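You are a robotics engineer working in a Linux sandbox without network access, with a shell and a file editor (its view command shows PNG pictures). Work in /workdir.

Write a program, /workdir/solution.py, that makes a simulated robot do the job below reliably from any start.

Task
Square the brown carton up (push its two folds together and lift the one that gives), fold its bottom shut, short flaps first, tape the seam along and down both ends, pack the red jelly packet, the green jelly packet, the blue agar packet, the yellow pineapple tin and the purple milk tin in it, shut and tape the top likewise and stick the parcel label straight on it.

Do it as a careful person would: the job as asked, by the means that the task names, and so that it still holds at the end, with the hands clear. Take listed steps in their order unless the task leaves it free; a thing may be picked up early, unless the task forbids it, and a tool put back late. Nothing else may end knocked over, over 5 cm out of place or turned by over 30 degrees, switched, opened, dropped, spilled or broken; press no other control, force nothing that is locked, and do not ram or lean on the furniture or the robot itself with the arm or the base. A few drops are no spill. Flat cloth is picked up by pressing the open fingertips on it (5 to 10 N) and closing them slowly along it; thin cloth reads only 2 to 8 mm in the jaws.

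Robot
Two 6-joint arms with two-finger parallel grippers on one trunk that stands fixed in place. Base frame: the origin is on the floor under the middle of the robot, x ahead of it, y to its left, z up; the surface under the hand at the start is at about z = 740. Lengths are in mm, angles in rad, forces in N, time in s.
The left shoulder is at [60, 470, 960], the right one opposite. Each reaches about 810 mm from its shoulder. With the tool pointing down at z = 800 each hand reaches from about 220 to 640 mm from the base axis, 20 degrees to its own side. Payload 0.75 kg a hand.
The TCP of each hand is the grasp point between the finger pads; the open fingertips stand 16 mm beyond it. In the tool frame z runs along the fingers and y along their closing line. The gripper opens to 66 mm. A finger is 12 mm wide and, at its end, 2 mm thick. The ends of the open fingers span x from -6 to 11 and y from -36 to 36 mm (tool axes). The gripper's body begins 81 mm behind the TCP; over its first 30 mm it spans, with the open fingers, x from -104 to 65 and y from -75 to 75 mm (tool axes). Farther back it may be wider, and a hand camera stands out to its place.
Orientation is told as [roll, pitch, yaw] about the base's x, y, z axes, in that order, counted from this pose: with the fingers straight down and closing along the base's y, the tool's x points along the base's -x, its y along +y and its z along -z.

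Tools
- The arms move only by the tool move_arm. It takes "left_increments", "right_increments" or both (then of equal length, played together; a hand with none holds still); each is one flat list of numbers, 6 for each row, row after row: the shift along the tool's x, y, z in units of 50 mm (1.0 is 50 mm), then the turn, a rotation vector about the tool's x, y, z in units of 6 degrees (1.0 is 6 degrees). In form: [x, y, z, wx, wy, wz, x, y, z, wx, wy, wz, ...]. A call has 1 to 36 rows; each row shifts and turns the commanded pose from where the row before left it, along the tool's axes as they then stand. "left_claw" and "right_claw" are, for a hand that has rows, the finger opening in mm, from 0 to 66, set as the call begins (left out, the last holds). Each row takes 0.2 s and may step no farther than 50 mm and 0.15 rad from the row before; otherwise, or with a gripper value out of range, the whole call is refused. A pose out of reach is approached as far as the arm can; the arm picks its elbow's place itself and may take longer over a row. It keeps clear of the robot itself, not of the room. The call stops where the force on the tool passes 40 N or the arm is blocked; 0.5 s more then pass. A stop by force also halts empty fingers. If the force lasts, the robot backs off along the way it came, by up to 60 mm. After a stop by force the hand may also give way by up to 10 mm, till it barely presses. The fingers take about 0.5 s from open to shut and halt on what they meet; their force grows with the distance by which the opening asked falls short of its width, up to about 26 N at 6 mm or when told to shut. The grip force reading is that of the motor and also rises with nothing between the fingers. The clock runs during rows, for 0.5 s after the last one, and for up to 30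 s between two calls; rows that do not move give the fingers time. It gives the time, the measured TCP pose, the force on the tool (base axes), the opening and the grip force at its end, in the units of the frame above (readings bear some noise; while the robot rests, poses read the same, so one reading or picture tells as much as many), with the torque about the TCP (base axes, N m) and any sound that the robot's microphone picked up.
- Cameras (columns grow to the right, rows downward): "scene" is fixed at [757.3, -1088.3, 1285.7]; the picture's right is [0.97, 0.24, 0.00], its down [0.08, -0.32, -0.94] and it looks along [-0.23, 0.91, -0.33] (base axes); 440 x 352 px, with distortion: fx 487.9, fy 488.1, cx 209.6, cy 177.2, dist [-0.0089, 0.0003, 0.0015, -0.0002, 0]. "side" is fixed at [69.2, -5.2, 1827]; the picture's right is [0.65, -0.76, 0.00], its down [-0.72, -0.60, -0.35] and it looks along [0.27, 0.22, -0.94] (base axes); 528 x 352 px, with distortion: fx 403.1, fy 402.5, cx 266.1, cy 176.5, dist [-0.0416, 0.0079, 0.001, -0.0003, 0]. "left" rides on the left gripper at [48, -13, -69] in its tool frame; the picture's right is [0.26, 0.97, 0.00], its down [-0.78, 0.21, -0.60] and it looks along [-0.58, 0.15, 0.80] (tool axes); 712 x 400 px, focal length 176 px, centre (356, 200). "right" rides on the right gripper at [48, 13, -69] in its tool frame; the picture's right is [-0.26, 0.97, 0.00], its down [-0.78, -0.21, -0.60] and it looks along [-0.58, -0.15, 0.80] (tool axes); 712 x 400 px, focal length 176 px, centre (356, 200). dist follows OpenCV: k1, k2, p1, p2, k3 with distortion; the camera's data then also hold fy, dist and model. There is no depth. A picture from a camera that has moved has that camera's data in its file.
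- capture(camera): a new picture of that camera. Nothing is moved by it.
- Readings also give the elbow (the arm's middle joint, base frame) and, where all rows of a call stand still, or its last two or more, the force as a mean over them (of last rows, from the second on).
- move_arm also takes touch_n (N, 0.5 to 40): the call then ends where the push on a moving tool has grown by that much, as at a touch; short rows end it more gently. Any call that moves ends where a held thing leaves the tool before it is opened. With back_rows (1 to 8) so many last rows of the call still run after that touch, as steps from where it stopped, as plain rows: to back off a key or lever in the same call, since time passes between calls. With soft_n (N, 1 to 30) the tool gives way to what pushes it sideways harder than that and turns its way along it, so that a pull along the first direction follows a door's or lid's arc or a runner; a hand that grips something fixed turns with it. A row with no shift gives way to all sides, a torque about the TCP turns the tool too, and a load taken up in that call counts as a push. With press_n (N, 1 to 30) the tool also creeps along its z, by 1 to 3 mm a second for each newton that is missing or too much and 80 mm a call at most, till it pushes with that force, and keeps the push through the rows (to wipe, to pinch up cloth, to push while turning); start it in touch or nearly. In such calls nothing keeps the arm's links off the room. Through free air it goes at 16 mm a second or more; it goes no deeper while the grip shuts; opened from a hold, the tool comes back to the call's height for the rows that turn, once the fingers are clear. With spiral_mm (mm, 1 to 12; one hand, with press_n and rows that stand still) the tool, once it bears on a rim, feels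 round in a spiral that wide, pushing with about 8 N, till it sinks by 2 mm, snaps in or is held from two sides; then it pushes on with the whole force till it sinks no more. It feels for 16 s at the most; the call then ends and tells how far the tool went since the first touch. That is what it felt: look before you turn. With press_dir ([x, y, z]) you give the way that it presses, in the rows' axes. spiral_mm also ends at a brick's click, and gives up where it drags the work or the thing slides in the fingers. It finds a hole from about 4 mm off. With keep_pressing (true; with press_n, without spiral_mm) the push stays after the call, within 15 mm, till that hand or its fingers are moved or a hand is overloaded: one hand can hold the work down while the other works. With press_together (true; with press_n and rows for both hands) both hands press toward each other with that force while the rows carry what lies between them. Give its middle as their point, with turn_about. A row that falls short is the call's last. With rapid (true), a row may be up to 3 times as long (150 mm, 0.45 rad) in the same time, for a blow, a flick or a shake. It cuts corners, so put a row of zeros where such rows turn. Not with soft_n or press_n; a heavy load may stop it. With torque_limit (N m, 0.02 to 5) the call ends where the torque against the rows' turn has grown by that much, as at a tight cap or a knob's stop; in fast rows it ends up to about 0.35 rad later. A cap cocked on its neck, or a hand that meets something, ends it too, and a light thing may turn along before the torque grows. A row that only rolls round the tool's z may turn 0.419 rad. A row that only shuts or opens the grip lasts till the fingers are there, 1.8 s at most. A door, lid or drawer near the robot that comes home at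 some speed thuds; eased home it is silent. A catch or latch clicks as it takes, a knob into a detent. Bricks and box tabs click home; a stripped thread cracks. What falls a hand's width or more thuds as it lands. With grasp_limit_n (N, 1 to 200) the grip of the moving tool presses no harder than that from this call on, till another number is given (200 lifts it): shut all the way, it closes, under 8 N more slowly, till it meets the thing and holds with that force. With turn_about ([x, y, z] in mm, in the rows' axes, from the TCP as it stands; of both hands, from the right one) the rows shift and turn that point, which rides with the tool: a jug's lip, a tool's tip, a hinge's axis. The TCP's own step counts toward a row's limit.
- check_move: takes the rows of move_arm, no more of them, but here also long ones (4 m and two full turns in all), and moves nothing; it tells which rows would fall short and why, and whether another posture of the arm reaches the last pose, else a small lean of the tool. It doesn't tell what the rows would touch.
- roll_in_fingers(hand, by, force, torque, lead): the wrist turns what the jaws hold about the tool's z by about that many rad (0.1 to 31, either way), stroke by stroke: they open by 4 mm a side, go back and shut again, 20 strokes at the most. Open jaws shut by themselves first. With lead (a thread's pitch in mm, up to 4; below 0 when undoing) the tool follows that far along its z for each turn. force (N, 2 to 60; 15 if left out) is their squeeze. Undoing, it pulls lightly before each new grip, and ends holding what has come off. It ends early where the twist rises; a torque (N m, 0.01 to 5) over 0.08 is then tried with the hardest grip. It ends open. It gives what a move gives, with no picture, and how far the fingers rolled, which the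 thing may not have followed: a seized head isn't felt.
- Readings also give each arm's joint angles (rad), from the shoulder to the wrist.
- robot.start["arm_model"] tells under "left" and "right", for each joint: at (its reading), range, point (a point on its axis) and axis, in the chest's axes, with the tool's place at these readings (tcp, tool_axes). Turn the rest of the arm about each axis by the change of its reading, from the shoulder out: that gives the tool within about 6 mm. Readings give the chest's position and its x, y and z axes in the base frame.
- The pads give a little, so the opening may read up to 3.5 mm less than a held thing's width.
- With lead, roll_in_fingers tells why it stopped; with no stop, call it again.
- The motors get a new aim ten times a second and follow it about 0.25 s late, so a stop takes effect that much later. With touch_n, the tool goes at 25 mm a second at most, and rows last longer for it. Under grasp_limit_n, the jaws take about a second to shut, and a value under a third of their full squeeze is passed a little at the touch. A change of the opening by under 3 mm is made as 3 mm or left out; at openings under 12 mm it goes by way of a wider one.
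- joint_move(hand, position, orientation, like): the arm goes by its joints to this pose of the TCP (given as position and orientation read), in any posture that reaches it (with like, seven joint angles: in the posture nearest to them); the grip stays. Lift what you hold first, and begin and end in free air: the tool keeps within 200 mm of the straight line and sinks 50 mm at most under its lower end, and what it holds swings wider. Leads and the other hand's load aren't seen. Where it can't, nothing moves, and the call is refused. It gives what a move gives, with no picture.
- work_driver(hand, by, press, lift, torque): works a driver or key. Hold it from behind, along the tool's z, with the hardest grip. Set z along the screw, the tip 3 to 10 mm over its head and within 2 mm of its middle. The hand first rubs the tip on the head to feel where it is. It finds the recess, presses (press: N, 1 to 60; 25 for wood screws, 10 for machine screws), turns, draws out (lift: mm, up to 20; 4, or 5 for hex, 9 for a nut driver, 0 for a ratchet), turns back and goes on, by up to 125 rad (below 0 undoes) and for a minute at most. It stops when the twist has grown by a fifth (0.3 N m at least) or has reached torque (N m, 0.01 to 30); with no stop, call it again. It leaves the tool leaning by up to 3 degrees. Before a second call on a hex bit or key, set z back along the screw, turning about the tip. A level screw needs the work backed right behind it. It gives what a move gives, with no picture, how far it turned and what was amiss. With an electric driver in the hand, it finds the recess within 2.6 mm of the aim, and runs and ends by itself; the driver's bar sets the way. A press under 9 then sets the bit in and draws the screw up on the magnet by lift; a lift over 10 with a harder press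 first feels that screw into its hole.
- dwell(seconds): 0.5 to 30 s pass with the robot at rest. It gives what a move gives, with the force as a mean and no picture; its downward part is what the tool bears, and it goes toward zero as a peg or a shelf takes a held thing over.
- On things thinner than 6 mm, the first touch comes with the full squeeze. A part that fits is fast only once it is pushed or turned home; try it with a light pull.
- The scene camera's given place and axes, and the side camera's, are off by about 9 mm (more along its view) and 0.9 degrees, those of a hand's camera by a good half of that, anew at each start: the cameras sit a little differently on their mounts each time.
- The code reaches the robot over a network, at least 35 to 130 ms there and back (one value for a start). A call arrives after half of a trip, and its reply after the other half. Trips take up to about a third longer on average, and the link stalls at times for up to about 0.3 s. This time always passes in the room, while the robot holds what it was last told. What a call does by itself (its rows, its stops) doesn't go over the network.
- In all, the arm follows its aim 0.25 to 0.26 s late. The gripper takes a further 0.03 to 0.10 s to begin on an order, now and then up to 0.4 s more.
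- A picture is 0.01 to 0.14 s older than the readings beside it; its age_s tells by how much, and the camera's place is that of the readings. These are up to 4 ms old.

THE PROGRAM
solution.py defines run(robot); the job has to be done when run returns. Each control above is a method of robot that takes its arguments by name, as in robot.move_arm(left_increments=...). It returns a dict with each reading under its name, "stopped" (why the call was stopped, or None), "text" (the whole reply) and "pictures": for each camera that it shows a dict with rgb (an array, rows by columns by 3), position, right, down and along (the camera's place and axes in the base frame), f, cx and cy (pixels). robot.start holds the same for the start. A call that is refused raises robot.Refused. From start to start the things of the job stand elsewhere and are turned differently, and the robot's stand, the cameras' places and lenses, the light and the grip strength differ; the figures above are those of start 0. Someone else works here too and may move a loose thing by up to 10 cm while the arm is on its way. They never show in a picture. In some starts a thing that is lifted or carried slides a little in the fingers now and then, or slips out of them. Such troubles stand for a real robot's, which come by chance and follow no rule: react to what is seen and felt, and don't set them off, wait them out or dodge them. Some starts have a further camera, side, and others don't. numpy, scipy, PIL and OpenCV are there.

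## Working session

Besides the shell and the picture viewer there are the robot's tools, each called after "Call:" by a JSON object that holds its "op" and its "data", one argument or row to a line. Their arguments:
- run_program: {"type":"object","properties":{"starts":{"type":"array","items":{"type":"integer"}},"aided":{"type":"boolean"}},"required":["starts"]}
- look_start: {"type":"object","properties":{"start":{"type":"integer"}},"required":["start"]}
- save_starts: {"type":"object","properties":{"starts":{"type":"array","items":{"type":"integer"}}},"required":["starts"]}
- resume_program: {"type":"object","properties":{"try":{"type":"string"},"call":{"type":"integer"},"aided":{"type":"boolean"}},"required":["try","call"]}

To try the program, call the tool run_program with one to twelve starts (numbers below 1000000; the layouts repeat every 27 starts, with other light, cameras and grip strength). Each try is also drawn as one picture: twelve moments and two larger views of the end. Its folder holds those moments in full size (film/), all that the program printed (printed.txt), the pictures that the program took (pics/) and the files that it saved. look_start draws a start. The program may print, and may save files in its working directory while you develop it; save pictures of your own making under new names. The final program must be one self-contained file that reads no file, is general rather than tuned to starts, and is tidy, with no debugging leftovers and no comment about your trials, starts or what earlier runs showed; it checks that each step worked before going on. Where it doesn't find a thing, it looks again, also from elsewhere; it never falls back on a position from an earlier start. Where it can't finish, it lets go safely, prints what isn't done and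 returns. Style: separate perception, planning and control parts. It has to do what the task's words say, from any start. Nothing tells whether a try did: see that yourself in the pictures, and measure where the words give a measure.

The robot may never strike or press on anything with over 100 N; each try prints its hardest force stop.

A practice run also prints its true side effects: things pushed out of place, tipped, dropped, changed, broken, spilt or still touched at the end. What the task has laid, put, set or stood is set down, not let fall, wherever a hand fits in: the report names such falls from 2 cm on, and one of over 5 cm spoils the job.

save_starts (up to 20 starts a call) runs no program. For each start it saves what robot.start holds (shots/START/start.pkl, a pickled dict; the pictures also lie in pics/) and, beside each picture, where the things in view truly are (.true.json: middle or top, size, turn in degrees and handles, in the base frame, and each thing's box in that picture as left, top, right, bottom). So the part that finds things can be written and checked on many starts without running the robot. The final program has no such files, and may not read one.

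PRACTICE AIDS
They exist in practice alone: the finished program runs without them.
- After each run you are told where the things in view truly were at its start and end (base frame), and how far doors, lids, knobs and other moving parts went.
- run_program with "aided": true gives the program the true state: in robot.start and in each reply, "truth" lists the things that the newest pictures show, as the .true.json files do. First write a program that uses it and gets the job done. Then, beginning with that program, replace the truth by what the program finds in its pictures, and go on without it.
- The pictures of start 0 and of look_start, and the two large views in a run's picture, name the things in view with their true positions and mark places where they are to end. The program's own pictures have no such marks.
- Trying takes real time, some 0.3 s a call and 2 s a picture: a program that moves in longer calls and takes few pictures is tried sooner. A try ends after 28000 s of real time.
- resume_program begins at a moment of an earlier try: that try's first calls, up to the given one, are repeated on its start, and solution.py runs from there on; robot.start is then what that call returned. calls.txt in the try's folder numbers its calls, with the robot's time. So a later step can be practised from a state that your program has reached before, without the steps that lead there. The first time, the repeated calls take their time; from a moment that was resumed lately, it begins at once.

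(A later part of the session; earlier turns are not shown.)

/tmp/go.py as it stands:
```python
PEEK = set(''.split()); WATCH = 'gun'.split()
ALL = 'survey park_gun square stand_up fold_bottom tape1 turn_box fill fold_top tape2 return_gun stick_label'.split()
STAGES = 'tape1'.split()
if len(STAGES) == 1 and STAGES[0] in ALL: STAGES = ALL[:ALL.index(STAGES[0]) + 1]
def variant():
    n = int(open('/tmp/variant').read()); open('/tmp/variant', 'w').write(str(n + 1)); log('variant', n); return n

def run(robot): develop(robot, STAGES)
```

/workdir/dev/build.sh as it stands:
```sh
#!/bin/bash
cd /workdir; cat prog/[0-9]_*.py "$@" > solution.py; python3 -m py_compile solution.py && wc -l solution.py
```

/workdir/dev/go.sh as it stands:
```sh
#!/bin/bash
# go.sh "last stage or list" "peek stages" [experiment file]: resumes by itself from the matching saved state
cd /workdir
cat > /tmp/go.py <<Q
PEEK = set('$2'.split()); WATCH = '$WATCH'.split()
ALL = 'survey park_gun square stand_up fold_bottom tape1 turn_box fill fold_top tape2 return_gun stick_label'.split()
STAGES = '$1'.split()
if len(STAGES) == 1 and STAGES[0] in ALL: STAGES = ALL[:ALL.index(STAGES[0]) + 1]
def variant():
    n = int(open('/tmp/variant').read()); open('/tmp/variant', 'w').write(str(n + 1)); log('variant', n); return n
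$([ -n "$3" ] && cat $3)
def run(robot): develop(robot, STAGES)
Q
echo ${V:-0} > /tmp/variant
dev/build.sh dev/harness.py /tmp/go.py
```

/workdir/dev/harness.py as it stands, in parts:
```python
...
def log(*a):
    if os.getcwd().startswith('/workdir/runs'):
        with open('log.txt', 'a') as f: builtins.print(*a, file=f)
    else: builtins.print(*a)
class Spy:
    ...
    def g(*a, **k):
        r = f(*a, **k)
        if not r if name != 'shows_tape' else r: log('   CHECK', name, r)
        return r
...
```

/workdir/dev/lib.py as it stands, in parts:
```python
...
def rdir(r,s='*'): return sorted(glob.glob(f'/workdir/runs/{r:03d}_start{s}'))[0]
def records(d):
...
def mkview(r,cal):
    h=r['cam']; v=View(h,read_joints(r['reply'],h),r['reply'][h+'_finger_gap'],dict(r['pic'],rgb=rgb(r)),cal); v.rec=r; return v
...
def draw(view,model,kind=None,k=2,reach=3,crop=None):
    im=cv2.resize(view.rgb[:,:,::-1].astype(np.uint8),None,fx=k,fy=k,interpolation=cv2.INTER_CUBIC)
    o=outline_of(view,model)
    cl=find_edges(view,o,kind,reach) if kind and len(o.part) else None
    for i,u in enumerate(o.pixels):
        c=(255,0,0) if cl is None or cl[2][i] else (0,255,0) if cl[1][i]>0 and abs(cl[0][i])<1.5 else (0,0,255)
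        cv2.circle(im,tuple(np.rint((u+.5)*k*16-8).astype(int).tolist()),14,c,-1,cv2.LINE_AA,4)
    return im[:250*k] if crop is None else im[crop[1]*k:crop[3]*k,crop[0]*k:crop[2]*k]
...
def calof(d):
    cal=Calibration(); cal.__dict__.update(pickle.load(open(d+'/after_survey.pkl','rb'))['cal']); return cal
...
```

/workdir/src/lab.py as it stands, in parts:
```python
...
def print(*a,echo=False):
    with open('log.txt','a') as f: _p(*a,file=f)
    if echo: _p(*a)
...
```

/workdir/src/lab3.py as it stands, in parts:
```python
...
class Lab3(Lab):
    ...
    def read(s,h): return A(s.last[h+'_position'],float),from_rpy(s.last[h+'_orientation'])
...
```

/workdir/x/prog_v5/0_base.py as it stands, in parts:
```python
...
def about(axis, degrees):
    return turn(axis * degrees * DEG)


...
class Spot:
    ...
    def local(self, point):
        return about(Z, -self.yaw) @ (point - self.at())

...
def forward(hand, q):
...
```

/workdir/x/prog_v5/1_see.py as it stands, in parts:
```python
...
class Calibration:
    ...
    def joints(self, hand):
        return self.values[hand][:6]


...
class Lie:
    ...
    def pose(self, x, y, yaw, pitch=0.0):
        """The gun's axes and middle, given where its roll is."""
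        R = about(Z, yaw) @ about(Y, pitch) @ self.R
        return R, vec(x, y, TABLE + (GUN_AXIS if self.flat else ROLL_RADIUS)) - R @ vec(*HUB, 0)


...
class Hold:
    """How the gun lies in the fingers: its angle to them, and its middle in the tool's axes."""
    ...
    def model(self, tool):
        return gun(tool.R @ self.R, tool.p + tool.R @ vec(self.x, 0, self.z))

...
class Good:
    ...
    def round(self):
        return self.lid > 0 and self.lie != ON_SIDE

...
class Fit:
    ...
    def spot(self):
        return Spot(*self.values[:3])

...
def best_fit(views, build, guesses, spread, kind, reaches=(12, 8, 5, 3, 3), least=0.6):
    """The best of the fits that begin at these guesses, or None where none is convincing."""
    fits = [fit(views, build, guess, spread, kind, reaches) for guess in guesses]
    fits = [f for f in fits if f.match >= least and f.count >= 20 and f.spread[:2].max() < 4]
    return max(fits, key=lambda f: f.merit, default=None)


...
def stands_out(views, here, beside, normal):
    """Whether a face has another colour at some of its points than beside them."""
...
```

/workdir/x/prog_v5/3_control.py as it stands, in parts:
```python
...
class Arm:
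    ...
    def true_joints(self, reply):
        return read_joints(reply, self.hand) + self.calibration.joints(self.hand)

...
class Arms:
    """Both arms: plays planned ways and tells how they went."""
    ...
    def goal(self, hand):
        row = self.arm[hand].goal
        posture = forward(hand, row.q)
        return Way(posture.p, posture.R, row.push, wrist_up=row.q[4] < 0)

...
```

View /workdir/view/a.png

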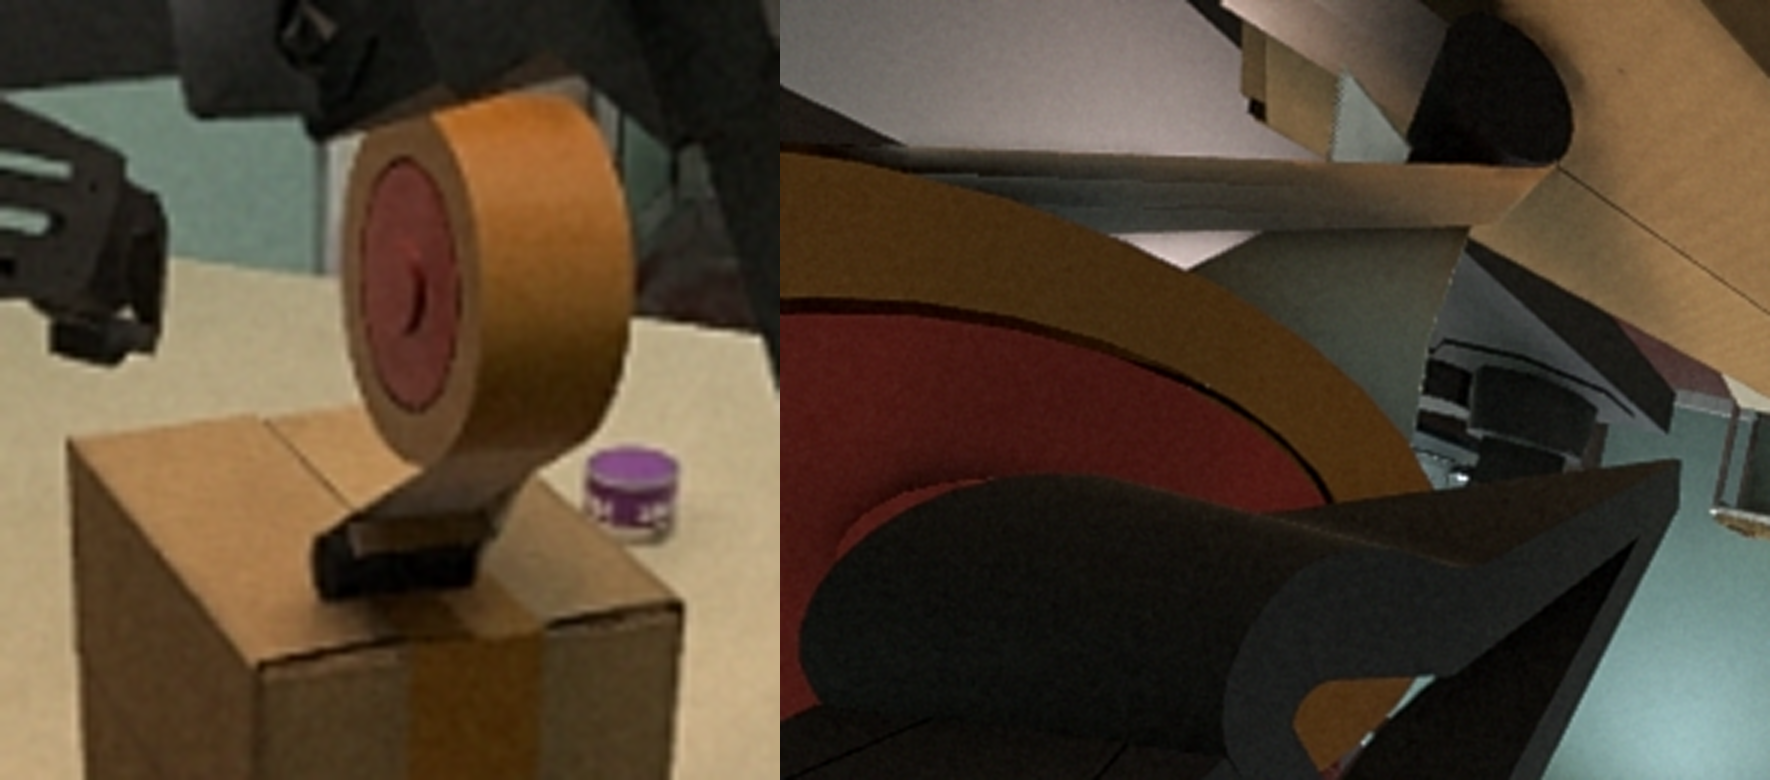

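```bash
cd /workdir && cat > x/seam.py <<'Q'
_n = variant()
_rep = Job.repeat
Job.repeat = lambda s, failure, act, done, tries=TRIES: _rep(s, failure, act, done, 1 if 'tape does' in failure else tries)
_m = Arms.move
_along = {}
_rolling = rolling
def rolling(box, hold, states):
    ways = _rolling(box, hold, states)
    if states is ALONG_SEAM:
        pts = np.array(SEAM_START + ALONG_SEAM, float)
        us = list(range(-56, 97, 14)) + [96]
        ways = _rolling(box, hold, [[np.interp(u, pts[:, 0], pts[:, k]) for k in range(6)] for u in us])
        _along['ways'] = ways; _along['box'] = box; _along['hold'] = hold
    return ways
def _fine(s, ways, *a, **k):
    if ways.get('right') is _along.get('ways', 0):
        box = _along['box']
        for w in ways['right']:
            _m(s, {'right': w}, *a, **k)
            P = s.pose('right'); r = box.spot.local(P.p + P.R @ _along['hold'].roller) - [0, 0, box.top]
            s.robot.capture(camera='right'); g = s.robot.seen.get('red tape gun', {})
            log('      roller', r, 'F', about(Z, -box.spot.yaw) @ vec(*s.reply['right_force']), 'drag', s.arm['right'].drag, 'dq', np.round(1000 * (s.arm['right'].true_joints(s.reply) - s.arm['right'].goal.q)), box.spot.local(vec(*g['centre'])), g['yaw'], g['tilt'])
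    else: _m(s, ways, *a, **k)
Arms.move = _fine
Q
WATCH="gun" V=0 dev/go.sh "fold_bottom tape1" "" x/seam.py
```

```text
2735 solution.py
```

Call:
{"op": "resume_program", "data": {
  "try": "157_start1049",
  "call": 111,
  "aided": true
}}

```text
start 1049: the program ran to its end; ended at 366 s after 65 calls; force stops 0; side effects: none; picture: runs/159_start1049/film.png
truly, at the start (base frame, mm): brown carton middle [428.0, 70.0, 742.0], turned -86.0 degrees; red jelly packet middle [303.0, 331.0, 755.0], turned -79.0 degrees; brown carton inside top [388.0, 67.0, 818.0], turned -86.0 degrees; green jelly packet middle [401.0, 318.0, 755.0], turned -86.0 degrees; blue agar packet middle [438.0, 423.0, 752.0], turned -76.0 degrees; yellow pineapple tin middle [339.0, 431.0, 758.0], turned -76.0 degrees; purple milk tin middle [405.0, -395.0, 757.0], turned -80.0 degrees; parcel label middle [567.0, 344.0, 815.0], turned -89.0 degrees; brown carton back bottom flap middle [354.0, -86.0, 751.0], turned to 0.0 degrees (shut 90.0, open 0.0); brown carton back wall middle [438.0, -80.0, 751.0], turned to 178.0 degrees (shut 90.0, open 0.0); brown carton front bottom flap middle [344.0, 64.0, 742.0], turned to 0.0 degrees (shut 90.0, open 0.0); brown carton left bottom flap middle [346.0, 94.0, 748.0], turned to 0.0 degrees (shut 90.0, open 0.0); brown carton left wall middle [425.0, 100.0, 748.0], turned to 2.0 degrees (shut 90.0, open 0.0); brown carton back top flap middle [522.0, -74.0, 751.0], turned to 0.0 degrees (shut 90.0, open 0.0); label feeder middle [593.0, 345.0, 777.0], turned -89.0 degrees; brown carton front top flap middle [511.0, 75.0, 742.0], turned to 0.0 degrees (shut 90.0, open 0.0)
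truly, at the end (base frame, mm): brown carton middle [340.0, -50.0, 861.0], turned -48.0 degrees; red jelly packet middle [303.0, 331.0, 755.0], turned -79.0 degrees; brown carton inside top [397.0, 2.0, 901.0], turned -48.0 degrees; green jelly packet middle [401.0, 318.0, 755.0], turned -86.0 degrees; blue agar packet middle [438.0, 423.0, 752.0], turned -76.0 degrees; yellow pineapple tin middle [339.0, 431.0, 758.0], turned -76.0 degrees; purple milk tin middle [405.0, -395.0, 757.0], turned -80.0 degrees; parcel label middle [567.0, 344.0, 815.0], turned -89.0 degrees; brown carton left bottom flap middle [351.0, 50.0, 899.0], turned to 97.0 degrees (shut 90.0, open 0.0); brown carton right bottom flap middle [446.0, -50.0, 899.0], turned to 95.8 degrees (shut 90.0, open 0.0); brown carton left wall middle [327.0, 79.0, 861.0], turned to 87.5 degrees (shut 90.0, open 0.0); brown carton right wall middle [471.0, -79.0, 861.0], turned to 87.5 degrees (shut 90.0, open 0.0); brown carton front bottom flap middle [368.0, -24.0, 907.0], turned to 90.5 degrees (shut 90.0, open 0.0); brown carton back bottom flap middle [429.0, 23.0, 907.0], turned to 90.5 degrees (shut 90.0, open 0.0); brown carton left top flap middle [327.0, 79.0, 782.0], turned to 0.0 degrees (shut 90.0, open 0.0); brown carton back wall middle [458.0, 49.0, 861.0], turned to 92.5 degrees (shut 90.0, open 0.0)
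truly, parts that move: brown carton back bottom flap turns from 90 (shut) to 0 (open) degrees: 0 at the start, -1.5 to 90.5 on the way, 90.5 at the end; brown carton back wall turns from 90 (shut) to 0 (open) degrees: 178 at the start, 45 to 178 on the way, 92.5 at the end; brown carton front bottom flap turns from 90 (shut) to 0 (open) degrees: 0 at the start, -1.5 to 90.5 on the way, 90.5 at the end; brown carton left bottom flap turns from 90 (shut) to 0 (open) degrees: 0 at the start, -0.8 to 172 on the way, 97 at the end; brown carton left wall turns from 90 (shut) to 0 (open) degrees: 2 at the start, 2 to 135 on the way, 87.5 at the end; brown carton back top flap turns from 90 (shut) to 0 (open) degrees: 0 at the start, -0.2 to 2.1 on the way, 0.3 at the end; brown carton front top flap turns from 90 (shut) to 0 (open) degrees: 0 at the start, -1.1 to 4.4 on the way, 1 at the end; brown carton left top flap turns from 90 (shut) to 0 (open) degrees: 0 at the start, 0 to 0 on the way, 0 at the end
tape1 176;
```

```bash
cd /workdir && grep -A60 "^#127" runs/159_*/log.txt | cut -c1-170
```

```text
#127 tape1 r [278 124 1064] e[0 -5 15] F[-2 -13 -7] g22/32  
#128 tape1 r [298 107 1059] e[17 -13 12] F[-5 -2 -5] g23/33  
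#129 tape1 r [307 100 1106] e[19 -12 6] F[-3 13 -6] g24/33 rip 
#130 tape1 r [334 68 1143] e[2 -4 6] F[6 14 1] g22/32  
#131 tape1 r [332 65 1130] e[1 -7 9] F[2 7 13] g22/33 rip 
#132 tape1 r [349 49 1129] e[3 -9 8] F[1 8 12] g22/32 rip 
#133 tape1 l [473 97 1010] e[2 -1 2] F[11 -6 -2] g66/0  
#134 tape1 r [361 34 1129] e[ 3 -10 8] F[3 8 11] g22/32 rip 
      roller [-45.1  -2.7  20.4] F [-4.4  7.7 11.1] drag [-1. -1.  1.  1. -1. -1.] dq [-18. -31.  21.  27.  -5. -46.] [-71.3   1.6 328. ] 111.0 86
#136 tape1 r [376 20 1129] e[ 5 -10 8] F[2 8 12] g22/32 rip 
      roller [-31.5  -3.1  20.1] F [-3.9  7.1 12. ] drag [-1. -1.  1.  1. -1. -1.] dq [-24. -26.  11.  44.   4. -52.] [-54.4   2.  329. ] 115.0 87
#138 tape1 r [387 8 1129] e[3 -9 9] F[3 6 11] g22/33  
      roller [-20.1  -3.1  20.7] F [-2.6  6.3 11.1] drag [-1. -1.  1.  1. -1. -1.] dq [-18. -24.   7.  35.   8. -43.] [-38.1   1.7 329. ] 117.0 87
#140 tape1 r [401 -6 1128] e[3 -9 8] F[3 7 12] g22/32 rip 
      roller [-5.2 -3.2 20.1] F [-2.7  7.3 11.7] drag [-1. -1.  1.  1. -1. -1.] dq [-20. -21.   4.  38.  13. -47.] [-21.1   2.1 330. ] 119.0 87
#142 tape1 r [413 -20 1127] e[3 -9 7] F[2 6 11] g22/32 rip 
      roller [ 8.2 -3.2 19.4] F [-3.2  5.8 10.9] drag [-1. -1.  1.  1. -1. -1.] dq [-21. -20.   5.  41.  12. -50.] [ -4.1   1.2 330. ] 120.0 87
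#144 tape1 r [434 -42 1125] e[ 3 -10 7] F[4 6 11] g22/32 rip 
      roller [21.8 -2.5 19.6] F [-1.3  6.9 11.3] drag [-1.  -1.   1.   1.  -0.9 -1. ] dq [-23. -21.  10.  36.   7. -34.] [ 20.6   1.1 330. ] 123.0 87
#146 tape1 r [454 -64 1122] e[ 4 -11 7] F[0 2 8] g22/32 rip 
      roller [40.  -2.9 18.7] F [-1.1  1.3  7.9] drag [-1.  -0.6  1.   1.   1.  -1. ] dq [-28. -19.   8.  35.  16. -51.] [ 48.2  -0.3 330. ] 124.0 87
#148 tape1 r [475 -83 1113] e[ 5 -10 3] F[0 2 10] g22/33  
      roller [48.7 -2.3 16.2] F [-1.3  1.8 10.2] drag [-1.  1.  1.  1.  1. -1.] dq [-27.  -7.   4.  31.  17. -15.] [ 70.8   1.7 327. ] 127.0 88
#150 tape1 r [494 -103 1102] e[4 -9 -3] F[-2 0 7] g22/33  
      roller [62.2 -4.6 10.7] F [-1.7 -1.6  6.9] drag [-1.   1.   0.6  1.   1.  -1. ] dq [-23.  -1.   8.  17.  18.  -7.] [ 94.2   1.6 323. ] 128.0 88
#152 tape1 r [514 -124 1097] e[5 -9 -1] F[-7 -2 2] g22/33 rip 
      roller [81.  -3.1 10.3] F [-3.1 -6.9  1.6] drag [-1.  1. -1.  1.  1. -1.] dq [-25.   4.  -3.   8.  24. -22.] [120.3   1.5 320. ] 129.0 88
#154 tape1 r [532 -144 1088] e[ 4 -10 -3] F[-8 -1 2] g22/33 rip 
      roller [95.2 -3.5  8.5] F [-4.9 -6.4  2.2] drag [-1.  1. -1.  1.  1. -1.] dq [-24.   2.   5.  11.  18. -31.] [145.1   0.  316. ] 129.0 88
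#156 tape1 r [548 -161 1081] e[ 5 -10 -2] F[-8 -2 1] g22/33 rip 
      roller [109.4  -3.    8. ] F [-3.8 -7.4  1. ] drag [-1.  1. -1.  1.  1. -1.] dq [-24.   3.   2.   3.  14. -31.] [167.1  -0.1 312. ] 129.0 88
#158 tape1 l [368 37 938] e[-1 -1 2] F[0 -1 2] g66/0  
#159 tape1 l [367 37 926] e[-2 -2 3] F[-1 6 29] g66/0  
#161 tape1 r [599 -215 957] e[1 -6 2] F[5 -8 1] g22/33 rip 
#162 tape1 r [540 -149 1042] e[2 -4 7] F[11 -1 -5] g23/33  
#163 tape1 r [484 -234 1148] e[3 -4 2] F[10 3 -2] g22/32 snap 
#164 tape1 l [370 37 982] e[1 -1 1] F[1 -1 -5] g66/0  
#165 tape1 r [390 -527 1015] e[2 -2 -1] F[8 -3 -3] g22/33  
#166 tape1 r [414 -528 1008] e[2 -3 0] F[-6 1 -6] g22/32  
#167 tape1 r [414 -526 960] e[1 -1 1] F[1 0 0] g22/33  
#168 tape1 r [543 -522 771] e[-2 3 -2] F[-10 0 3] g22/13  
#169 tape1 r [545 -522 769] e[0 3 -4] F[-7 1 3] g55/0  
#170 tape1 r [545 -522 831] e[0 3 -2] F[1 -1 -5] g55/0  
#171 tape1 l [360 117 1029] e[2 -2 2] F[0 -1 -5] g66/0 | r [359 -117 1033] e[1 -2 6] F[7 6 2] g66/0  
   fit taped card [398   3 -47  87  88  90  88  90] m0.93 n301 s0.5
#174 tape1 l [289 170 1016] e[2 -2 0] F[6 -5 2] g66/0 | r [455 -176 1021] e[1 0 5] F[-8 -3 -2] g66/0  
DONE tape1 176 [340.0, -50.0, 861.0] y-48 t90 sh 88 b:90,96,90,97 t:1,?,0,0
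```

```bash
cd /workdir && cat > x/seam2.py <<'Q'
_n = variant()
_rep = Job.repeat
Job.repeat = lambda s, failure, act, done, tries=TRIES: _rep(s, failure, act, done, 1 if 'tape does' in failure else tries)
DF = [-3, 4, -6, 8][_n % 4]
_more = lambda states: tuple(s[:5] + (s[5] + DF,) for s in states)
ONTO_SEAM, SEAM_START, ALONG_SEAM = map(_more, (ONTO_SEAM, SEAM_START, ALONG_SEAM))
def seam_is_taped(views, spot, top):
    def patch(u, vs): return [spot.at(u + du, v, top) for du in range(-4, 5, 2) for v in vs]
    for side in (-1, 1):
        log('   SEAM', DF, ''.join('#' if stands_out(views, patch(u, (side * 6, side * 10)), patch(u, (side * 46, side * 54)), Z) else '.' for u in range(-90, 91, 10)))
    return True
Q
WATCH="gun" V=0 dev/go.sh "fold_bottom tape1" "" x/seam2.py; grep -n "def stands_out" -A22 prog/1_see.py
```

```text
2722 solution.py
759:def stands_out(views, here, beside, normal):
760-    """Whether a face has another colour at some of its points than beside them."""
761-    for view in views:
762-        pixels = [view.project(np.array(points)) for points in (here, beside)]
763-        pixels = [p[view.shows(p)] for p in pixels]
764-        if unit(view.p - here[0]) @ normal > 0.2 and min(map(len, pixels)) > 3:
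765-            a, b = (np.log(np.median(view.rgb[tuple(np.rint(p).astype(int).T[::-1])], axis=0) + 3) for p in pixels)
766-            if np.linalg.norm(a - b) > 0.12:
767-                return True
768-    return False
769-
770-
771-def shows_tape(views, spot, top):
772-    """Whether the middle of a level face has the tape's colour."""
773-    points = np.array([spot.at(u, v, top) for u in range(-60, 61, 10) for v in (-10, 10)])
774-    tape = np.concatenate([value[shown] for value, shown in (view.colour_at('tape', points) for view in views)])
775-    return (tape > 0.5).sum() > len(tape) / 2
776-
777-
778-def seam_is_taped(views, spot, top):
779-    """Whether tape lies on both long flaps, all along the seam."""
780-    def patch(u, vs):
781-        return [spot.at(u + du, v, top) for du in range(-15, 16, 5) for v in vs]
```

Call:
{"op": "resume_program", "data": {
  "try": "157_start1049",
  "call": 111,
  "aided": true
}}

```text
start 1049: the program ran to its end; ended at 357 s after 43 calls; force stops 0; side effects: none; picture: runs/160_start1049/film.png
truly, at the start (base frame, mm): brown carton middle [428.0, 70.0, 742.0], turned -86.0 degrees; red jelly packet middle [303.0, 331.0, 755.0], turned -79.0 degrees; brown carton inside top [388.0, 67.0, 818.0], turned -86.0 degrees; green jelly packet middle [401.0, 318.0, 755.0], turned -86.0 degrees; blue agar packet middle [438.0, 423.0, 752.0], turned -76.0 degrees; yellow pineapple tin middle [339.0, 431.0, 758.0], turned -76.0 degrees; purple milk tin middle [405.0, -395.0, 757.0], turned -80.0 degrees; parcel label middle [567.0, 344.0, 815.0], turned -89.0 degrees; brown carton back bottom flap middle [354.0, -86.0, 751.0], turned to 0.0 degrees (shut 90.0, open 0.0); brown carton back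 wall middle [438.0, -80.0, 751.0], turned to 178.0 degrees (shut 90.0, open 0.0); brown carton front bottom flap middle [344.0, 64.0, 742.0], turned to 0.0 degrees (shut 90.0, open 0.0); brown carton left bottom flap middle [346.0, 94.0, 748.0], turned to 0.0 degrees (shut 90.0, open 0.0); brown carton left wall middle [425.0, 100.0, 748.0], turned to 2.0 degrees (shut 90.0, open 0.0); brown carton back top flap middle [522.0, -74.0, 751.0], turned to 0.0 degrees (shut 90.0, open 0.0); label feeder middle [593.0, 345.0, 777.0], turned -89.0 degrees; brown carton front top flap middle [511.0, 75.0, 742.0], turned to 0.0 degrees (shut 90.0, open 0.0)
truly, at the end (base frame, mm): brown carton middle [339.0, -50.0, 861.0], turned -47.0 degrees; red jelly packet middle [303.0, 331.0, 755.0], turned -79.0 degrees; brown carton inside top [395.0, 2.0, 901.0], turned -47.0 degrees; green jelly packet middle [401.0, 318.0, 755.0], turned -86.0 degrees; blue agar packet middle [438.0, 423.0, 752.0], turned -76.0 degrees; yellow pineapple tin middle [339.0, 431.0, 758.0], turned -76.0 degrees; purple milk tin middle [405.0, -395.0, 757.0], turned -80.0 degrees; parcel label middle [567.0, 344.0, 815.0], turned -89.0 degrees; brown carton left bottom flap middle [350.0, 49.0, 899.0], turned to 96.4 degrees (shut 90.0, open 0.0); brown carton right bottom flap middle [445.0, -50.0, 899.0], turned to 95.8 degrees (shut 90.0, open 0.0); brown carton left wall middle [326.0, 78.0, 861.0], turned to 87.5 degrees (shut 90.0, open 0.0); brown carton right wall middle [470.0, -79.0, 861.0], turned to 87.5 degrees (shut 90.0, open 0.0); brown carton front bottom flap middle [367.0, -24.0, 907.0], turned to 90.5 degrees (shut 90.0, open 0.0); brown carton back bottom flap middle [428.0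, 23.0, 907.0], turned to 90.5 degrees (shut 90.0, open 0.0); brown carton left top flap middle [326.0, 78.0, 782.0], turned to 0.0 degrees (shut 90.0, open 0.0); brown carton back wall middle [456.0, 49.0, 861.0], turned to 92.5 degrees (shut 90.0, open 0.0)
truly, parts that move: brown carton back bottom flap turns from 90 (shut) to 0 (open) degrees: 0 at the start, 0 to 90.5 on the way, 90.5 at the end; brown carton back wall turns from 90 (shut) to 0 (open) degrees: 178 at the start, 92.5 to 178 on the way, 92.5 at the end; brown carton front bottom flap turns from 90 (shut) to 0 (open) degrees: 0 at the start, 0 to 90.5 on the way, 90.5 at the end; brown carton left bottom flap turns from 90 (shut) to 0 (open) degrees: 0 at the start, 0 to 96.4 on the way, 96.4 at the end; brown carton left wall turns from 90 (shut) to 0 (open) degrees: 2 at the start, 2 to 87.5 on the way, 87.5 at the end; brown carton back top flap turns from 90 (shut) to 0 (open) degrees: 0 at the start, 0 to 0 on the way, 0 at the end; brown carton front top flap turns from 90 (shut) to 0 (open) degrees: 0 at the start, 0 to 0 on the way, 0 at the end; brown carton right bottom flap turns from 90 (shut) to 0 (open) degrees: 95.8 at the start, 95.8 to 95.8 on the way, 95.8 at the end
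tape1 154;
```

Call:
{"op": "resume_program", "data": {
  "try": "157_start1049",
  "call": 111,
  "aided": true
}}

```text
start 1049: the program ran to its end; ended at 357 s after 43 calls; force stops 0; side effects: none; picture: runs/161_start1049/film.png
truly, at the start (base frame, mm): brown carton middle [428.0, 70.0, 742.0], turned -86.0 degrees; red jelly packet middle [303.0, 331.0, 755.0], turned -79.0 degrees; brown carton inside top [388.0, 67.0, 818.0], turned -86.0 degrees; green jelly packet middle [401.0, 318.0, 755.0], turned -86.0 degrees; blue agar packet middle [438.0, 423.0, 752.0], turned -76.0 degrees; yellow pineapple tin middle [339.0, 431.0, 758.0], turned -76.0 degrees; purple milk tin middle [405.0, -395.0, 757.0], turned -80.0 degrees; parcel label middle [567.0, 344.0, 815.0], turned -89.0 degrees; brown carton back bottom flap middle [354.0, -86.0, 751.0], turned to 0.0 degrees (shut 90.0, open 0.0); brown carton back wall middle [438.0, -80.0, 751.0], turned to 178.0 degrees (shut 90.0, open 0.0); brown carton front bottom flap middle [344.0, 64.0, 742.0], turned to 0.0 degrees (shut 90.0, open 0.0); brown carton left bottom flap middle [346.0, 94.0, 748.0], turned to 0.0 degrees (shut 90.0, open 0.0); brown carton left wall middle [425.0, 100.0, 748.0], turned to 2.0 degrees (shut 90.0, open 0.0); brown carton back top flap middle [522.0, -74.0, 751.0], turned to 0.0 degrees (shut 90.0, open 0.0); label feeder middle [593.0, 345.0, 777.0], turned -89.0 degrees; brown carton front top flap middle [511.0, 75.0, 742.0], turned to 0.0 degrees (shut 90.0, open 0.0)
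truly, at the end (base frame, mm): brown carton middle [338.0, -51.0, 861.0], turned -47.0 degrees; red jelly packet middle [303.0, 331.0, 755.0], turned -79.0 degrees; brown carton inside top [395.0, 1.0, 901.0], turned -47.0 degrees; green jelly packet middle [401.0, 318.0, 755.0], turned -86.0 degrees; blue agar packet middle [438.0, 423.0, 752.0], turned -76.0 degrees; yellow pineapple tin middle [339.0, 431.0, 758.0], turned -76.0 degrees; purple milk tin middle [405.0, -395.0, 757.0], turned -80.0 degrees; parcel label middle [567.0, 344.0, 815.0], turned -89.0 degrees; brown carton left bottom flap middle [349.0, 49.0, 898.0], turned to 98.0 degrees (shut 90.0, open 0.0); brown carton right bottom flap middle [445.0, -51.0, 899.0], turned to 95.8 degrees (shut 90.0, open 0.0); brown carton left wall middle [325.0, 78.0, 861.0], turned to 87.5 degrees (shut 90.0, open 0.0); brown carton right wall middle [470.0, -80.0, 861.0], turned to 87.5 degrees (shut 90.0, open 0.0); brown carton front bottom flap middle [367.0, -25.0, 907.0], turned to 90.5 degrees (shut 90.0, open 0.0); brown carton back bottom flap middle [428.0, 23.0, 907.0], turned to 90.5 degrees (shut 90.0, open 0.0); brown carton left top flap middle [325.0, 78.0, 782.0], turned to 0.0 degrees (shut 90.0, open 0.0); brown carton back wall middle [456.0, 49.0, 861.0], turned to 92.5 degrees (shut 90.0, open 0.0)
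truly, parts that move: brown carton back bottom flap turns from 90 (shut) to 0 (open) degrees: 0 at the start, 0 to 90.5 on the way, 90.5 at the end; brown carton back wall turns from 90 (shut) to 0 (open) degrees: 178 at the start, 92.5 to 178 on the way, 92.5 at the end; brown carton front bottom flap turns from 90 (shut) to 0 (open) degrees: 0 at the start, 0 to 90.6 on the way, 90.5 at the end; brown carton left bottom flap turns from 90 (shut) to 0 (open) degrees: 0 at the start, 0 to 98 on the way, 98 at the end; brown carton left wall turns from 90 (shut) to 0 (open) degrees: 2 at the start, 2 to 87.5 on the way, 87.5 at the end; brown carton back top flap turns from 90 (shut) to 0 (open) degrees: 0 at the start, 0 to 0 on the way, 0 at the end; brown carton front top flap turns from 90 (shut) to 0 (open) degrees: 0 at the start, 0 to 0 on the way, 0 at the end; brown carton right bottom flap turns from 90 (shut) to 0 (open) degrees: 95.8 at the start, 95.8 to 95.8 on the way, 95.8 at the end
tape1 154;
```

```bash
cd /workdir && for r in 160 161; do grep -E "^#13[0-5]|SEAM|CHECK|fit gun" runs/${r}_*/log.txt | cut -c1-170; done
```

```text
   fit gun None
   fit gun [ 463 -521    0] m0.80 n53 s0.8
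   fit gun [51 41 36] m0.92 n104 s0.9
#130 tape1 r [337 69 1144] e[4 -4 7] F[6 16 0] g22/32  
#131 tape1 r [334 67 1129] e[1 -6 7] F[4 8 10] g22/32 rip 
#132 tape1 r [352 50 1128] e[5 -9 7] F[4 10 8] g22/32 rip 
#133 tape1 l [472 97 1009] e[1 -1 1] F[11 -5 -1] g66/0  
#135 tape1 r [551 -162 1084] e[ 6 -12 0] F[-9 -2 -1] g22/33 rip 
   SEAM -3 ###################
   SEAM -3 ###################
   fit gun None
   fit gun [ 463 -521    0] m0.80 n53 s0.8
   fit gun [51 40 36] m0.89 n98 s0.8
#130 tape1 r [336 68 1145] e[4 -5 8] F[6 14 0] g22/32  
#131 tape1 r [333 64 1129] e[1 -8 8] F[3 6 16] g22/32 rip 
#132 tape1 r [346 49 1129] e[0 -9 8] F[0 8 14] g22/32 rip 
#133 tape1 l [471 98 1008] e[1 0 0] F[11 -4 0] g66/0  
#135 tape1 r [548 -160 1075] e[ 4 -10 -9] F[-8 -2 3] g24/33 rip 
   SEAM 4 ###################
   SEAM 4 ###################
```

```bash
cd /workdir && cat > x/seam3.py <<'Q'
_n = variant()
_rep = Job.repeat
Job.repeat = lambda s, failure, act, done, tries=TRIES: _rep(s, failure, act, done, 1 if 'tape does' in failure else tries)
DF = [6, -22, -30, 12][_n % 4]
_more = lambda states: tuple((s[0], s[1] + DF) + s[2:] for s in states)
OVER_FIRST_EDGE = OVER_FIRST_EDGE[:1] + _more(OVER_FIRST_EDGE[1:])
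ONTO_SEAM, SEAM_START, ALONG_SEAM = map(_more, (ONTO_SEAM, SEAM_START, ALONG_SEAM))
def seam_is_taped(views, spot, top):
    def patch(u, vs): return [spot.at(u + du, v, top) for du in range(-4, 5, 2) for v in vs]
    for side in (-1, 1):
        log('   SEAM', DF, ''.join('#' if stands_out(views, patch(u, (side * 6, side * 10)), patch(u, (side * 46, side * 54)), Z) else '.' for u in range(-90, 91, 10)))
    return True
_dt = Job.draw_tape
def draw_tape(s, number):
    m = Arms.move
    def mv(a, ways, *x, **k):
        m(a, ways, *x, **k)
        if 'right' in ways:
            a.robot.capture(camera='right'); g = a.robot.seen.get('red tape gun')
            P = a.pose('right'); G = P.R @ s.hold.R
            log('      gun', s.box.spot.local(vec(*g['centre'])), g['yaw'], g['tilt'], 'believed', s.box.spot.local(P.p + P.R @ vec(s.hold.x, 0, s.hold.z)), 'tilt %.1f' % (np.arccos(G[2, 2]) / DEG), 'hold %.1f' % s.hold.tilt)
    Arms.move = mv
    try: _dt(s, number)
    finally: Arms.move = m
Job.draw_tape = draw_tape
Q
WATCH="gun" V=0 dev/go.sh "fold_bottom tape1" "" x/seam3.py; grep -n "def find_hold" -A14 prog/1_see.py
```

```text
2736 solution.py
698:def find_hold(views, tool):
699-    found = best_fit(views, lambda v: Hold(*v).model(tool), [astuple(USUAL_HOLD)], (8, 10, 10), 'gun',
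700-                     (20, 12, 8, 5, 3, 3), 0.5)
701-    return found and Hold(*found.values)
702-
703-
704-def calibrate(views, calibration):
705-    """Fit the arms' and the cameras' errors to the flat carton; gives its spot, or None."""
706-    for hand in HANDS:
707-        calibration.values[hand][:] = 0
708-    for view in views:
709-        view.place()
710-    for hand in HANDS:
711-        calibration.tint[hand], calibration.light[hand] = measure_tint([v for v in views if v.hand == hand])
712-    for spot in SOUGHT_CARTON.guess(views)[:1]:
```

Call:
{"op": "resume_program", "data": {
  "try": "157_start1049",
  "call": 111,
  "aided": true
}}

```text
start 1049: the program ran to its end; ended at 356 s after 51 calls; force stops 0; side effects: none; picture: runs/162_start1049/film.png
truly, at the start (base frame, mm): brown carton middle [428.0, 70.0, 742.0], turned -86.0 degrees; red jelly packet middle [303.0, 331.0, 755.0], turned -79.0 degrees; brown carton inside top [388.0, 67.0, 818.0], turned -86.0 degrees; green jelly packet middle [401.0, 318.0, 755.0], turned -86.0 degrees; blue agar packet middle [438.0, 423.0, 752.0], turned -76.0 degrees; yellow pineapple tin middle [339.0, 431.0, 758.0], turned -76.0 degrees; purple milk tin middle [405.0, -395.0, 757.0], turned -80.0 degrees; parcel label middle [567.0, 344.0, 815.0], turned -89.0 degrees; brown carton back bottom flap middle [354.0, -86.0, 751.0], turned to 0.0 degrees (shut 90.0, open 0.0); brown carton back wall middle [438.0, -80.0, 751.0], turned to 178.0 degrees (shut 90.0, open 0.0); brown carton front bottom flap middle [344.0, 64.0, 742.0], turned to 0.0 degrees (shut 90.0, open 0.0); brown carton left bottom flap middle [346.0, 94.0, 748.0], turned to 0.0 degrees (shut 90.0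, open 0.0); brown carton left wall middle [425.0, 100.0, 748.0], turned to 2.0 degrees (shut 90.0, open 0.0); brown carton back top flap middle [522.0, -74.0, 751.0], turned to 0.0 degrees (shut 90.0, open 0.0); label feeder middle [593.0, 345.0, 777.0], turned -89.0 degrees; brown carton front top flap middle [511.0, 75.0, 742.0], turned to 0.0 degrees (shut 90.0, open 0.0)
truly, at the end (base frame, mm): brown carton middle [339.0, -49.0, 861.0], turned -49.0 degrees; red jelly packet middle [303.0, 331.0, 755.0], turned -79.0 degrees; brown carton inside top [397.0, 1.0, 901.0], turned -49.0 degrees; green jelly packet middle [401.0, 318.0, 755.0], turned -86.0 degrees; blue agar packet middle [438.0, 423.0, 752.0], turned -76.0 degrees; yellow pineapple tin middle [339.0, 431.0, 758.0], turned -76.0 degrees; purple milk tin middle [405.0, -395.0, 757.0], turned -80.0 degrees; parcel label middle [567.0, 344.0, 815.0], turned -89.0 degrees; brown carton front bottom flap middle [363.0, -29.0, 930.0], turned to 53.4 degrees (shut 90.0, open 0.0); brown carton left bottom flap middle [353.0, 50.0, 899.0], turned to 96.3 degrees (shut 90.0, open 0.0); brown carton back bottom flap middle [436.0, 26.0, 930.0], turned to 53.5 degrees (shut 90.0, open 0.0); brown carton left wall middle [330.0, 79.0, 861.0], turned to 87.4 degrees (shut 90.0, open 0.0); brown carton right bottom flap middle [446.0, -53.0, 899.0], turned to 96.2 degrees (shut 90.0, open 0.0); brown carton back wall middle [460.0, 46.0, 861.0], turned to 92.6 degrees (shut 90.0, open 0.0); brown carton right wall middle [470.0, -82.0, 861.0], turned to 87.4 degrees (shut 90.0, open 0.0); brown carton left top flap middle [330.0, 79.0, 782.0], turned to 0.0 degrees (shut 90.0, open 0.0)
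truly, parts that move: brown carton back bottom flap turns from 90 (shut) to 0 (open) degrees: 0 at the start, 0 to 90.7 on the way, 53.5 at the end; brown carton back wall turns from 90 (shut) to 0 (open) degrees: 178 at the start, 91.5 to 178 on the way, 92.6 at the end; brown carton front bottom flap turns from 90 (shut) to 0 (open) degrees: 0 at the start, 0 to 90.6 on the way, 53.4 at the end; brown carton left bottom flap turns from 90 (shut) to 0 (open) degrees: 0 at the start, 0 to 96.4 on the way, 96.3 at the end; brown carton left wall turns from 90 (shut) to 0 (open) degrees: 2 at the start, 2 to 88.5 on the way, 87.4 at the end; brown carton back top flap turns from 90 (shut) to 0 (open) degrees: 0 at the start, 0 to 0 on the way, 0 at the end; brown carton front top flap turns from 90 (shut) to 0 (open) degrees: 0 at the start, 0 to 0 on the way, 0 at the end; brown carton right bottom flap turns from 90 (shut) to 0 (open) degrees: 95.8 at the start, 95.8 to 98.3 on the way, 96.2 at the end
TROUBLE tape1 Trouble('the tape does not hold')
```

Call:
{"op": "resume_program", "data": {
  "try": "157_start1049",
  "call": 111,
  "aided": true
}}

```text
start 1049: the program ran to its end; ended at 358 s after 53 calls; force stops 0; side effects: none; picture: runs/163_start1049/film.png
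truly, at the start (base frame, mm): brown carton middle [428.0, 70.0, 742.0], turned -86.0 degrees; red jelly packet middle [303.0, 331.0, 755.0], turned -79.0 degrees; brown carton inside top [388.0, 67.0, 818.0], turned -86.0 degrees; green jelly packet middle [401.0, 318.0, 755.0], turned -86.0 degrees; blue agar packet middle [438.0, 423.0, 752.0], turned -76.0 degrees; yellow pineapple tin middle [339.0, 431.0, 758.0], turned -76.0 degrees; purple milk tin middle [405.0, -395.0, 757.0], turned -80.0 degrees; parcel label middle [567.0, 344.0, 815.0], turned -89.0 degrees; brown carton back bottom flap middle [354.0, -86.0, 751.0], turned to 0.0 degrees (shut 90.0, open 0.0); brown carton back wall middle [438.0, -80.0, 751.0], turned to 178.0 degrees (shut 90.0, open 0.0); brown carton front bottom flap middle [344.0, 64.0, 742.0], turned to 0.0 degrees (shut 90.0, open 0.0); brown carton left bottom flap middle [346.0, 94.0, 748.0], turned to 0.0 degrees (shut 90.0, open 0.0); brown carton left wall middle [425.0, 100.0, 748.0], turned to 2.0 degrees (shut 90.0, open 0.0); brown carton back top flap middle [522.0, -74.0, 751.0], turned to 0.0 degrees (shut 90.0, open 0.0); label feeder middle [593.0, 345.0, 777.0], turned -89.0 degrees; brown carton front top flap middle [511.0, 75.0, 742.0], turned to 0.0 degrees (shut 90.0, open 0.0)
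truly, at the end (base frame, mm): brown carton middle [339.0, -51.0, 861.0], turned -47.0 degrees; red jelly packet middle [303.0, 331.0, 755.0], turned -79.0 degrees; brown carton inside top [395.0, 2.0, 901.0], turned -47.0 degrees; green jelly packet middle [401.0, 318.0, 755.0], turned -86.0 degrees; blue agar packet middle [438.0, 423.0, 752.0], turned -76.0 degrees; yellow pineapple tin middle [339.0, 431.0, 758.0], turned -76.0 degrees; purple milk tin middle [405.0, -395.0, 757.0], turned -80.0 degrees; parcel label middle [567.0, 344.0, 815.0], turned -89.0 degrees; brown carton left bottom flap middle [349.0, 49.0, 899.0], turned to 96.4 degrees (shut 90.0, open 0.0); brown carton right bottom flap middle [445.0, -50.0, 899.0], turned to 95.8 degrees (shut 90.0, open 0.0); brown carton left wall middle [324.0, 78.0, 861.0], turned to 87.5 degrees (shut 90.0, open 0.0); brown carton right wall middle [470.0, -79.0, 861.0], turned to 87.5 degrees (shut 90.0, open 0.0); brown carton front bottom flap middle [367.0, -25.0, 907.0], turned to 90.5 degrees (shut 90.0, open 0.0); brown carton back bottom flap middle [428.0, 23.0, 907.0], turned to 90.5 degrees (shut 90.0, open 0.0); brown carton left top flap middle [324.0, 78.0, 782.0], turned to 0.0 degrees (shut 90.0, open 0.0); brown carton back wall middle [455.0, 49.0, 861.0], turned to 92.5 degrees (shut 90.0, open 0.0)
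truly, parts that move: brown carton back bottom flap turns from 90 (shut) to 0 (open) degrees: 0 at the start, 0 to 90.5 on the way, 90.5 at the end; brown carton back wall turns from 90 (shut) to 0 (open) degrees: 178 at the start, 92.5 to 178 on the way, 92.5 at the end; brown carton front bottom flap turns from 90 (shut) to 0 (open) degrees: 0 at the start, 0 to 90.5 on the way, 90.5 at the end; brown carton left bottom flap turns from 90 (shut) to 0 (open) degrees: 0 at the start, 0 to 96.4 on the way, 96.4 at the end; brown carton left wall turns from 90 (shut) to 0 (open) degrees: 2 at the start, 2 to 87.5 on the way, 87.5 at the end; brown carton back top flap turns from 90 (shut) to 0 (open) degrees: 0 at the start, 0 to 0 on the way, 0 at the end; brown carton front top flap turns from 90 (shut) to 0 (open) degrees: 0 at the start, 0 to 0 on the way, 0 at the end; brown carton right bottom flap turns from 90 (shut) to 0 (open) degrees: 95.8 at the start, 95.8 to 95.8 on the way, 95.8 at the end
tape1 164;
```

```bash
cd /workdir && for r in 162 163; do grep -E "      gun|SEAM|CHECK|fit gun \[5" runs/${r}_*/log.txt | cut -c1-170; done
```

```text
   fit gun [51 40 36] m0.84 n96 s0.8
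      gun [-186.7    2.8  261. ] 69.0 89 believed [-171.9    2.4  268.8] tilt 89.4 hold 51.3
      gun [-161.3    3.5  255. ] 113.0 89 believed [-140.4    3.7  264. ] tilt 89.9 hold 51.3
      gun [-154.2    5.1  305. ] 128.0 90 believed [-131.6    5.8  312.3] tilt 90.1 hold 51.3
      gun [-114.8   11.8  342. ] 109.0 86 believed [-97.2  10.3 350.3] tilt 89.8 hold 54.7
      gun [-112.6    8.3  328. ] 112.0 87 believed [-96.2   6.9 334.9] tilt 90.0 hold 54.7
      gun [-91.3   7.4 328. ] 113.0 87 believed [-75.1   6.4 334.8] tilt 90.0 hold 54.7
      gun [165.4   7.8 310. ] 127.0 87 believed [184.7   7.3 298.3] tilt 90.0 hold 54.7
      gun [233.5  -0.3 207. ] 129.0 88 believed [246.7   1.1 196.5] tilt 89.9 hold 54.7
      gun [162.1  -0.1 255. ] 127.0 88 believed [176.2   2.4 257.3] tilt 90.0 hold 54.7
      gun [195.8 -99.6 350. ] 124.0 87 believed [211.6 -97.  356. ] tilt 89.7 hold 54.7
   fit gun [51 40 36] m0.84 n92 s0.9
      gun [-186.     1.5  261. ] 59.0 89 believed [-171.     1.9  268.9] tilt 89.4 hold 51.3
      gun [-161.3    4.3  256. ] 113.0 89 believed [-140.1    4.3  264.6] tilt 89.9 hold 51.3
      gun [-153.5    5.2  304. ] 128.0 90 believed [-130.9    5.7  310.6] tilt 90.2 hold 51.3
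      gun [-115.5  -15.7  342. ] 109.0 86 believed [-97.6 -17.9 350.6] tilt 90.1 hold 54.7
      gun [-114.6  -20.6  328. ] 110.0 86 believed [-97.9 -22.2 337. ] tilt 89.5 hold 54.7
      gun [-92. -20. 328.] 110.0 87 believed [-74.9 -21.5 335.7] tilt 89.9 hold 54.7
      gun [168.4 -23.1 310. ] 131.0 90 believed [188.7 -20.7 298.9] tilt 89.5 hold 54.7
      gun [234.4  -4.3 208. ] 133.0 91 believed [247.6   1.8 197.5] tilt 89.7 hold 54.7
      gun [162.1  -0.6 256. ] 131.0 90 believed [176.1   3.2 257.8] tilt 90.1 hold 54.7
      gun [ 195.9 -101.6  352. ] 130.0 89 believed [211.5 -96.9 356.4] tilt 89.7 hold 54.7
   SEAM -22 ###############....
   SEAM -22 ################...
```

```bash
cd /workdir && cat > /tmp/sw.py <<'Q'
exec(open('/workdir/dev/lib.py').read())
d=rdir(163); cal=calof(rdir(157)); recs=[r for r in records(d) if r['cam']=='right'][1:11]
ims=[]
for r in recs:
    v=mkview(r,cal); tool=forward('right',v.q+cal.joints('right'))
    t0=time.time()
    f=best_fit([v], lambda x: Hold(*x).model(tool), [(51.3,40,36)], (4,5,5), 'gun',(12,8,5,3,3),0.3)
    print(r['n'],r['seen']['red tape gun']['tilt'],r['reply']['right_finger_gap'],f and (f.values,round(f.match,2),f.count,f.spread),round(time.time()-t0,2))
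    ims.append(draw(v,Hold(*(f.values if f else (51.3,40,36))).model(tool),'gun',k=2,crop=(230,0,490,400)))
cv2.imwrite('view/a.png',np.hstack([ims[i] for i in (0,3,7)]))
Q
python3 /tmp/sw.py; grep -n "def best_fit" -B62 -A14 prog/1_see.py
```

```text
128 89 21.7 None 0.0
130 89 23.4 None 0.0
132 90 23.5 None 0.0
134 86 21.7 None 0.0
136 86 21.7 None 0.0
138 87 21.7 None 0.0
142 90 23.1 None 0.0
147 91 22.0 None 0.0
149 90 22.9 None 0.0
151 89 22.0 None 0.0
515-
516-
517-# ---- Finding things --------------------------------------------------------------------
518-
519-CELL, SEARCH_RADIUS = 2.0, 160.0
520-
521-
522-def on_table(x, y):
523-    return (x > TABLE_EDGE - 10) & (np.abs(y) < 700)
524-
525-
526-def plan_of(views, kind, height, near=None):
527-    """The colour on a level plane, from -0.5 to 0.5, and 0 where no view shows it."""
528-    reach = SEARCH_RADIUS + 180
529-    xs, ys = ((200, 760), (-760, 760)) if near is None else ((c - reach, c + reach) for c in (near.x, near.y))
530-    x, y = np.meshgrid(np.arange(*xs, CELL), np.arange(*ys, CELL))
531-    points = np.stack([x, y, np.full_like(x, TABLE + height)], -1)
532-    total, weights = np.zeros((2, *x.shape))
533-    for view in views:
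534-        value, shown = view.colour_at(kind, points)
535-        weight = shown * max(view.p[2] - TABLE - height, 1) ** 1.5 / np.linalg.norm(points - view.p, axis=-1) ** 2.5
536-        total += (value - 0.5) * weight
537-        weights += weight
538-    return points, (total / np.maximum(weights, 1e-12)).astype(np.float32)
539-
540-
541-def footprint(model):
542-    """A model at the origin, seen from above, as a pattern: plus inside, minus around it."""
543-    coloured = [piece for piece in model if piece[0].coloured]
544-    size = max(np.linalg.norm((shape.points @ R.T + p)[:, :2], axis=1).max() for shape, R, p in coloured)
545-    steps = CELL * np.arange(-(size // CELL) - 8, size // CELL + 9)
546-    x, y = np.meshgrid(steps, steps)
547-    rays = np.c_[x.ravel(), y.ravel(), np.full(x.size, -1e5)]
548-    inside = (depth_of(coloured, Z * (TABLE + 1e5), rays) < np.inf).reshape(x.shape).astype(np.uint8)
549-    around = cv2.dilate(inside, cv2.getStructuringElement(cv2.MORPH_ELLIPSE, (15, 15))) - inside
550-    return (inside / inside.sum() - around / around.sum()).astype(np.float32)
551-
552-
553-def likely_spots(views, build, kind, height, near=None, yaws=range(-180, 180, 10), avoid=None):
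554-    """Where the model's footprint fits the colour best: up to three spots, the likeliest first."""
555-    points, plan = plan_of(views, kind, height, near)
556-    pattern = footprint(build(Spot(0, 0, 0)))
557-    middle = (len(pattern) // 2,) * 2
558-    scores = np.array([cv2.filter2D(plan, -1, cv2.warpAffine(pattern, cv2.getRotationMatrix2D(middle, -yaw, 1),
559-                                                             pattern.shape), borderType=cv2.BORDER_CONSTANT)
560-                       for yaw in yaws])
561-    best = scores.max(0) * on_table(points[..., 0], points[..., 1])
562-
563-    def within(spot, radius):
564-        return np.hypot(points[..., 0] - spot.x, points[..., 1] - spot.y) < radius
565-    if near:
566-        best[~within(near, SEARCH_RADIUS)] = 0
567-    if avoid:
568-        best[within(avoid, 170)] = 0
569-    spots, least = [], max(0.15, 0.6 * best.max())
570-    while len(spots) < 3 and best.max() > least:
571-        cell = np.unravel_index(best.argmax(), best.shape)
572-        spots.append(Spot(*points[cell][:2], yaws[scores[:, cell[0], cell[1]].argmax()]))
573-        best[within(spots[-1], 30)] = 0
574-    return spots
575-
576-
577:def best_fit(views, build, guesses, spread, kind, reaches=(12, 8, 5, 3, 3), least=0.6):
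578-    """The best of the fits that begin at these guesses, or None where none is convincing."""
579-    fits = [fit(views, build, guess, spread, kind, reaches) for guess in guesses]
580-    fits = [f for f in fits if f.match >= least and f.count >= 20 and f.spread[:2].max() < 4]
581-    return max(fits, key=lambda f: f.merit, default=None)
582-
583-
584-@dataclass(frozen=True)
585-class Sought:
586-    """A thing on the table: its model at a spot, its colour and the height of its top."""
587-    build: Callable
588-    kind: str
589-    height: float
590-    yaws: range = range(-90, 90, 6)
591-
```

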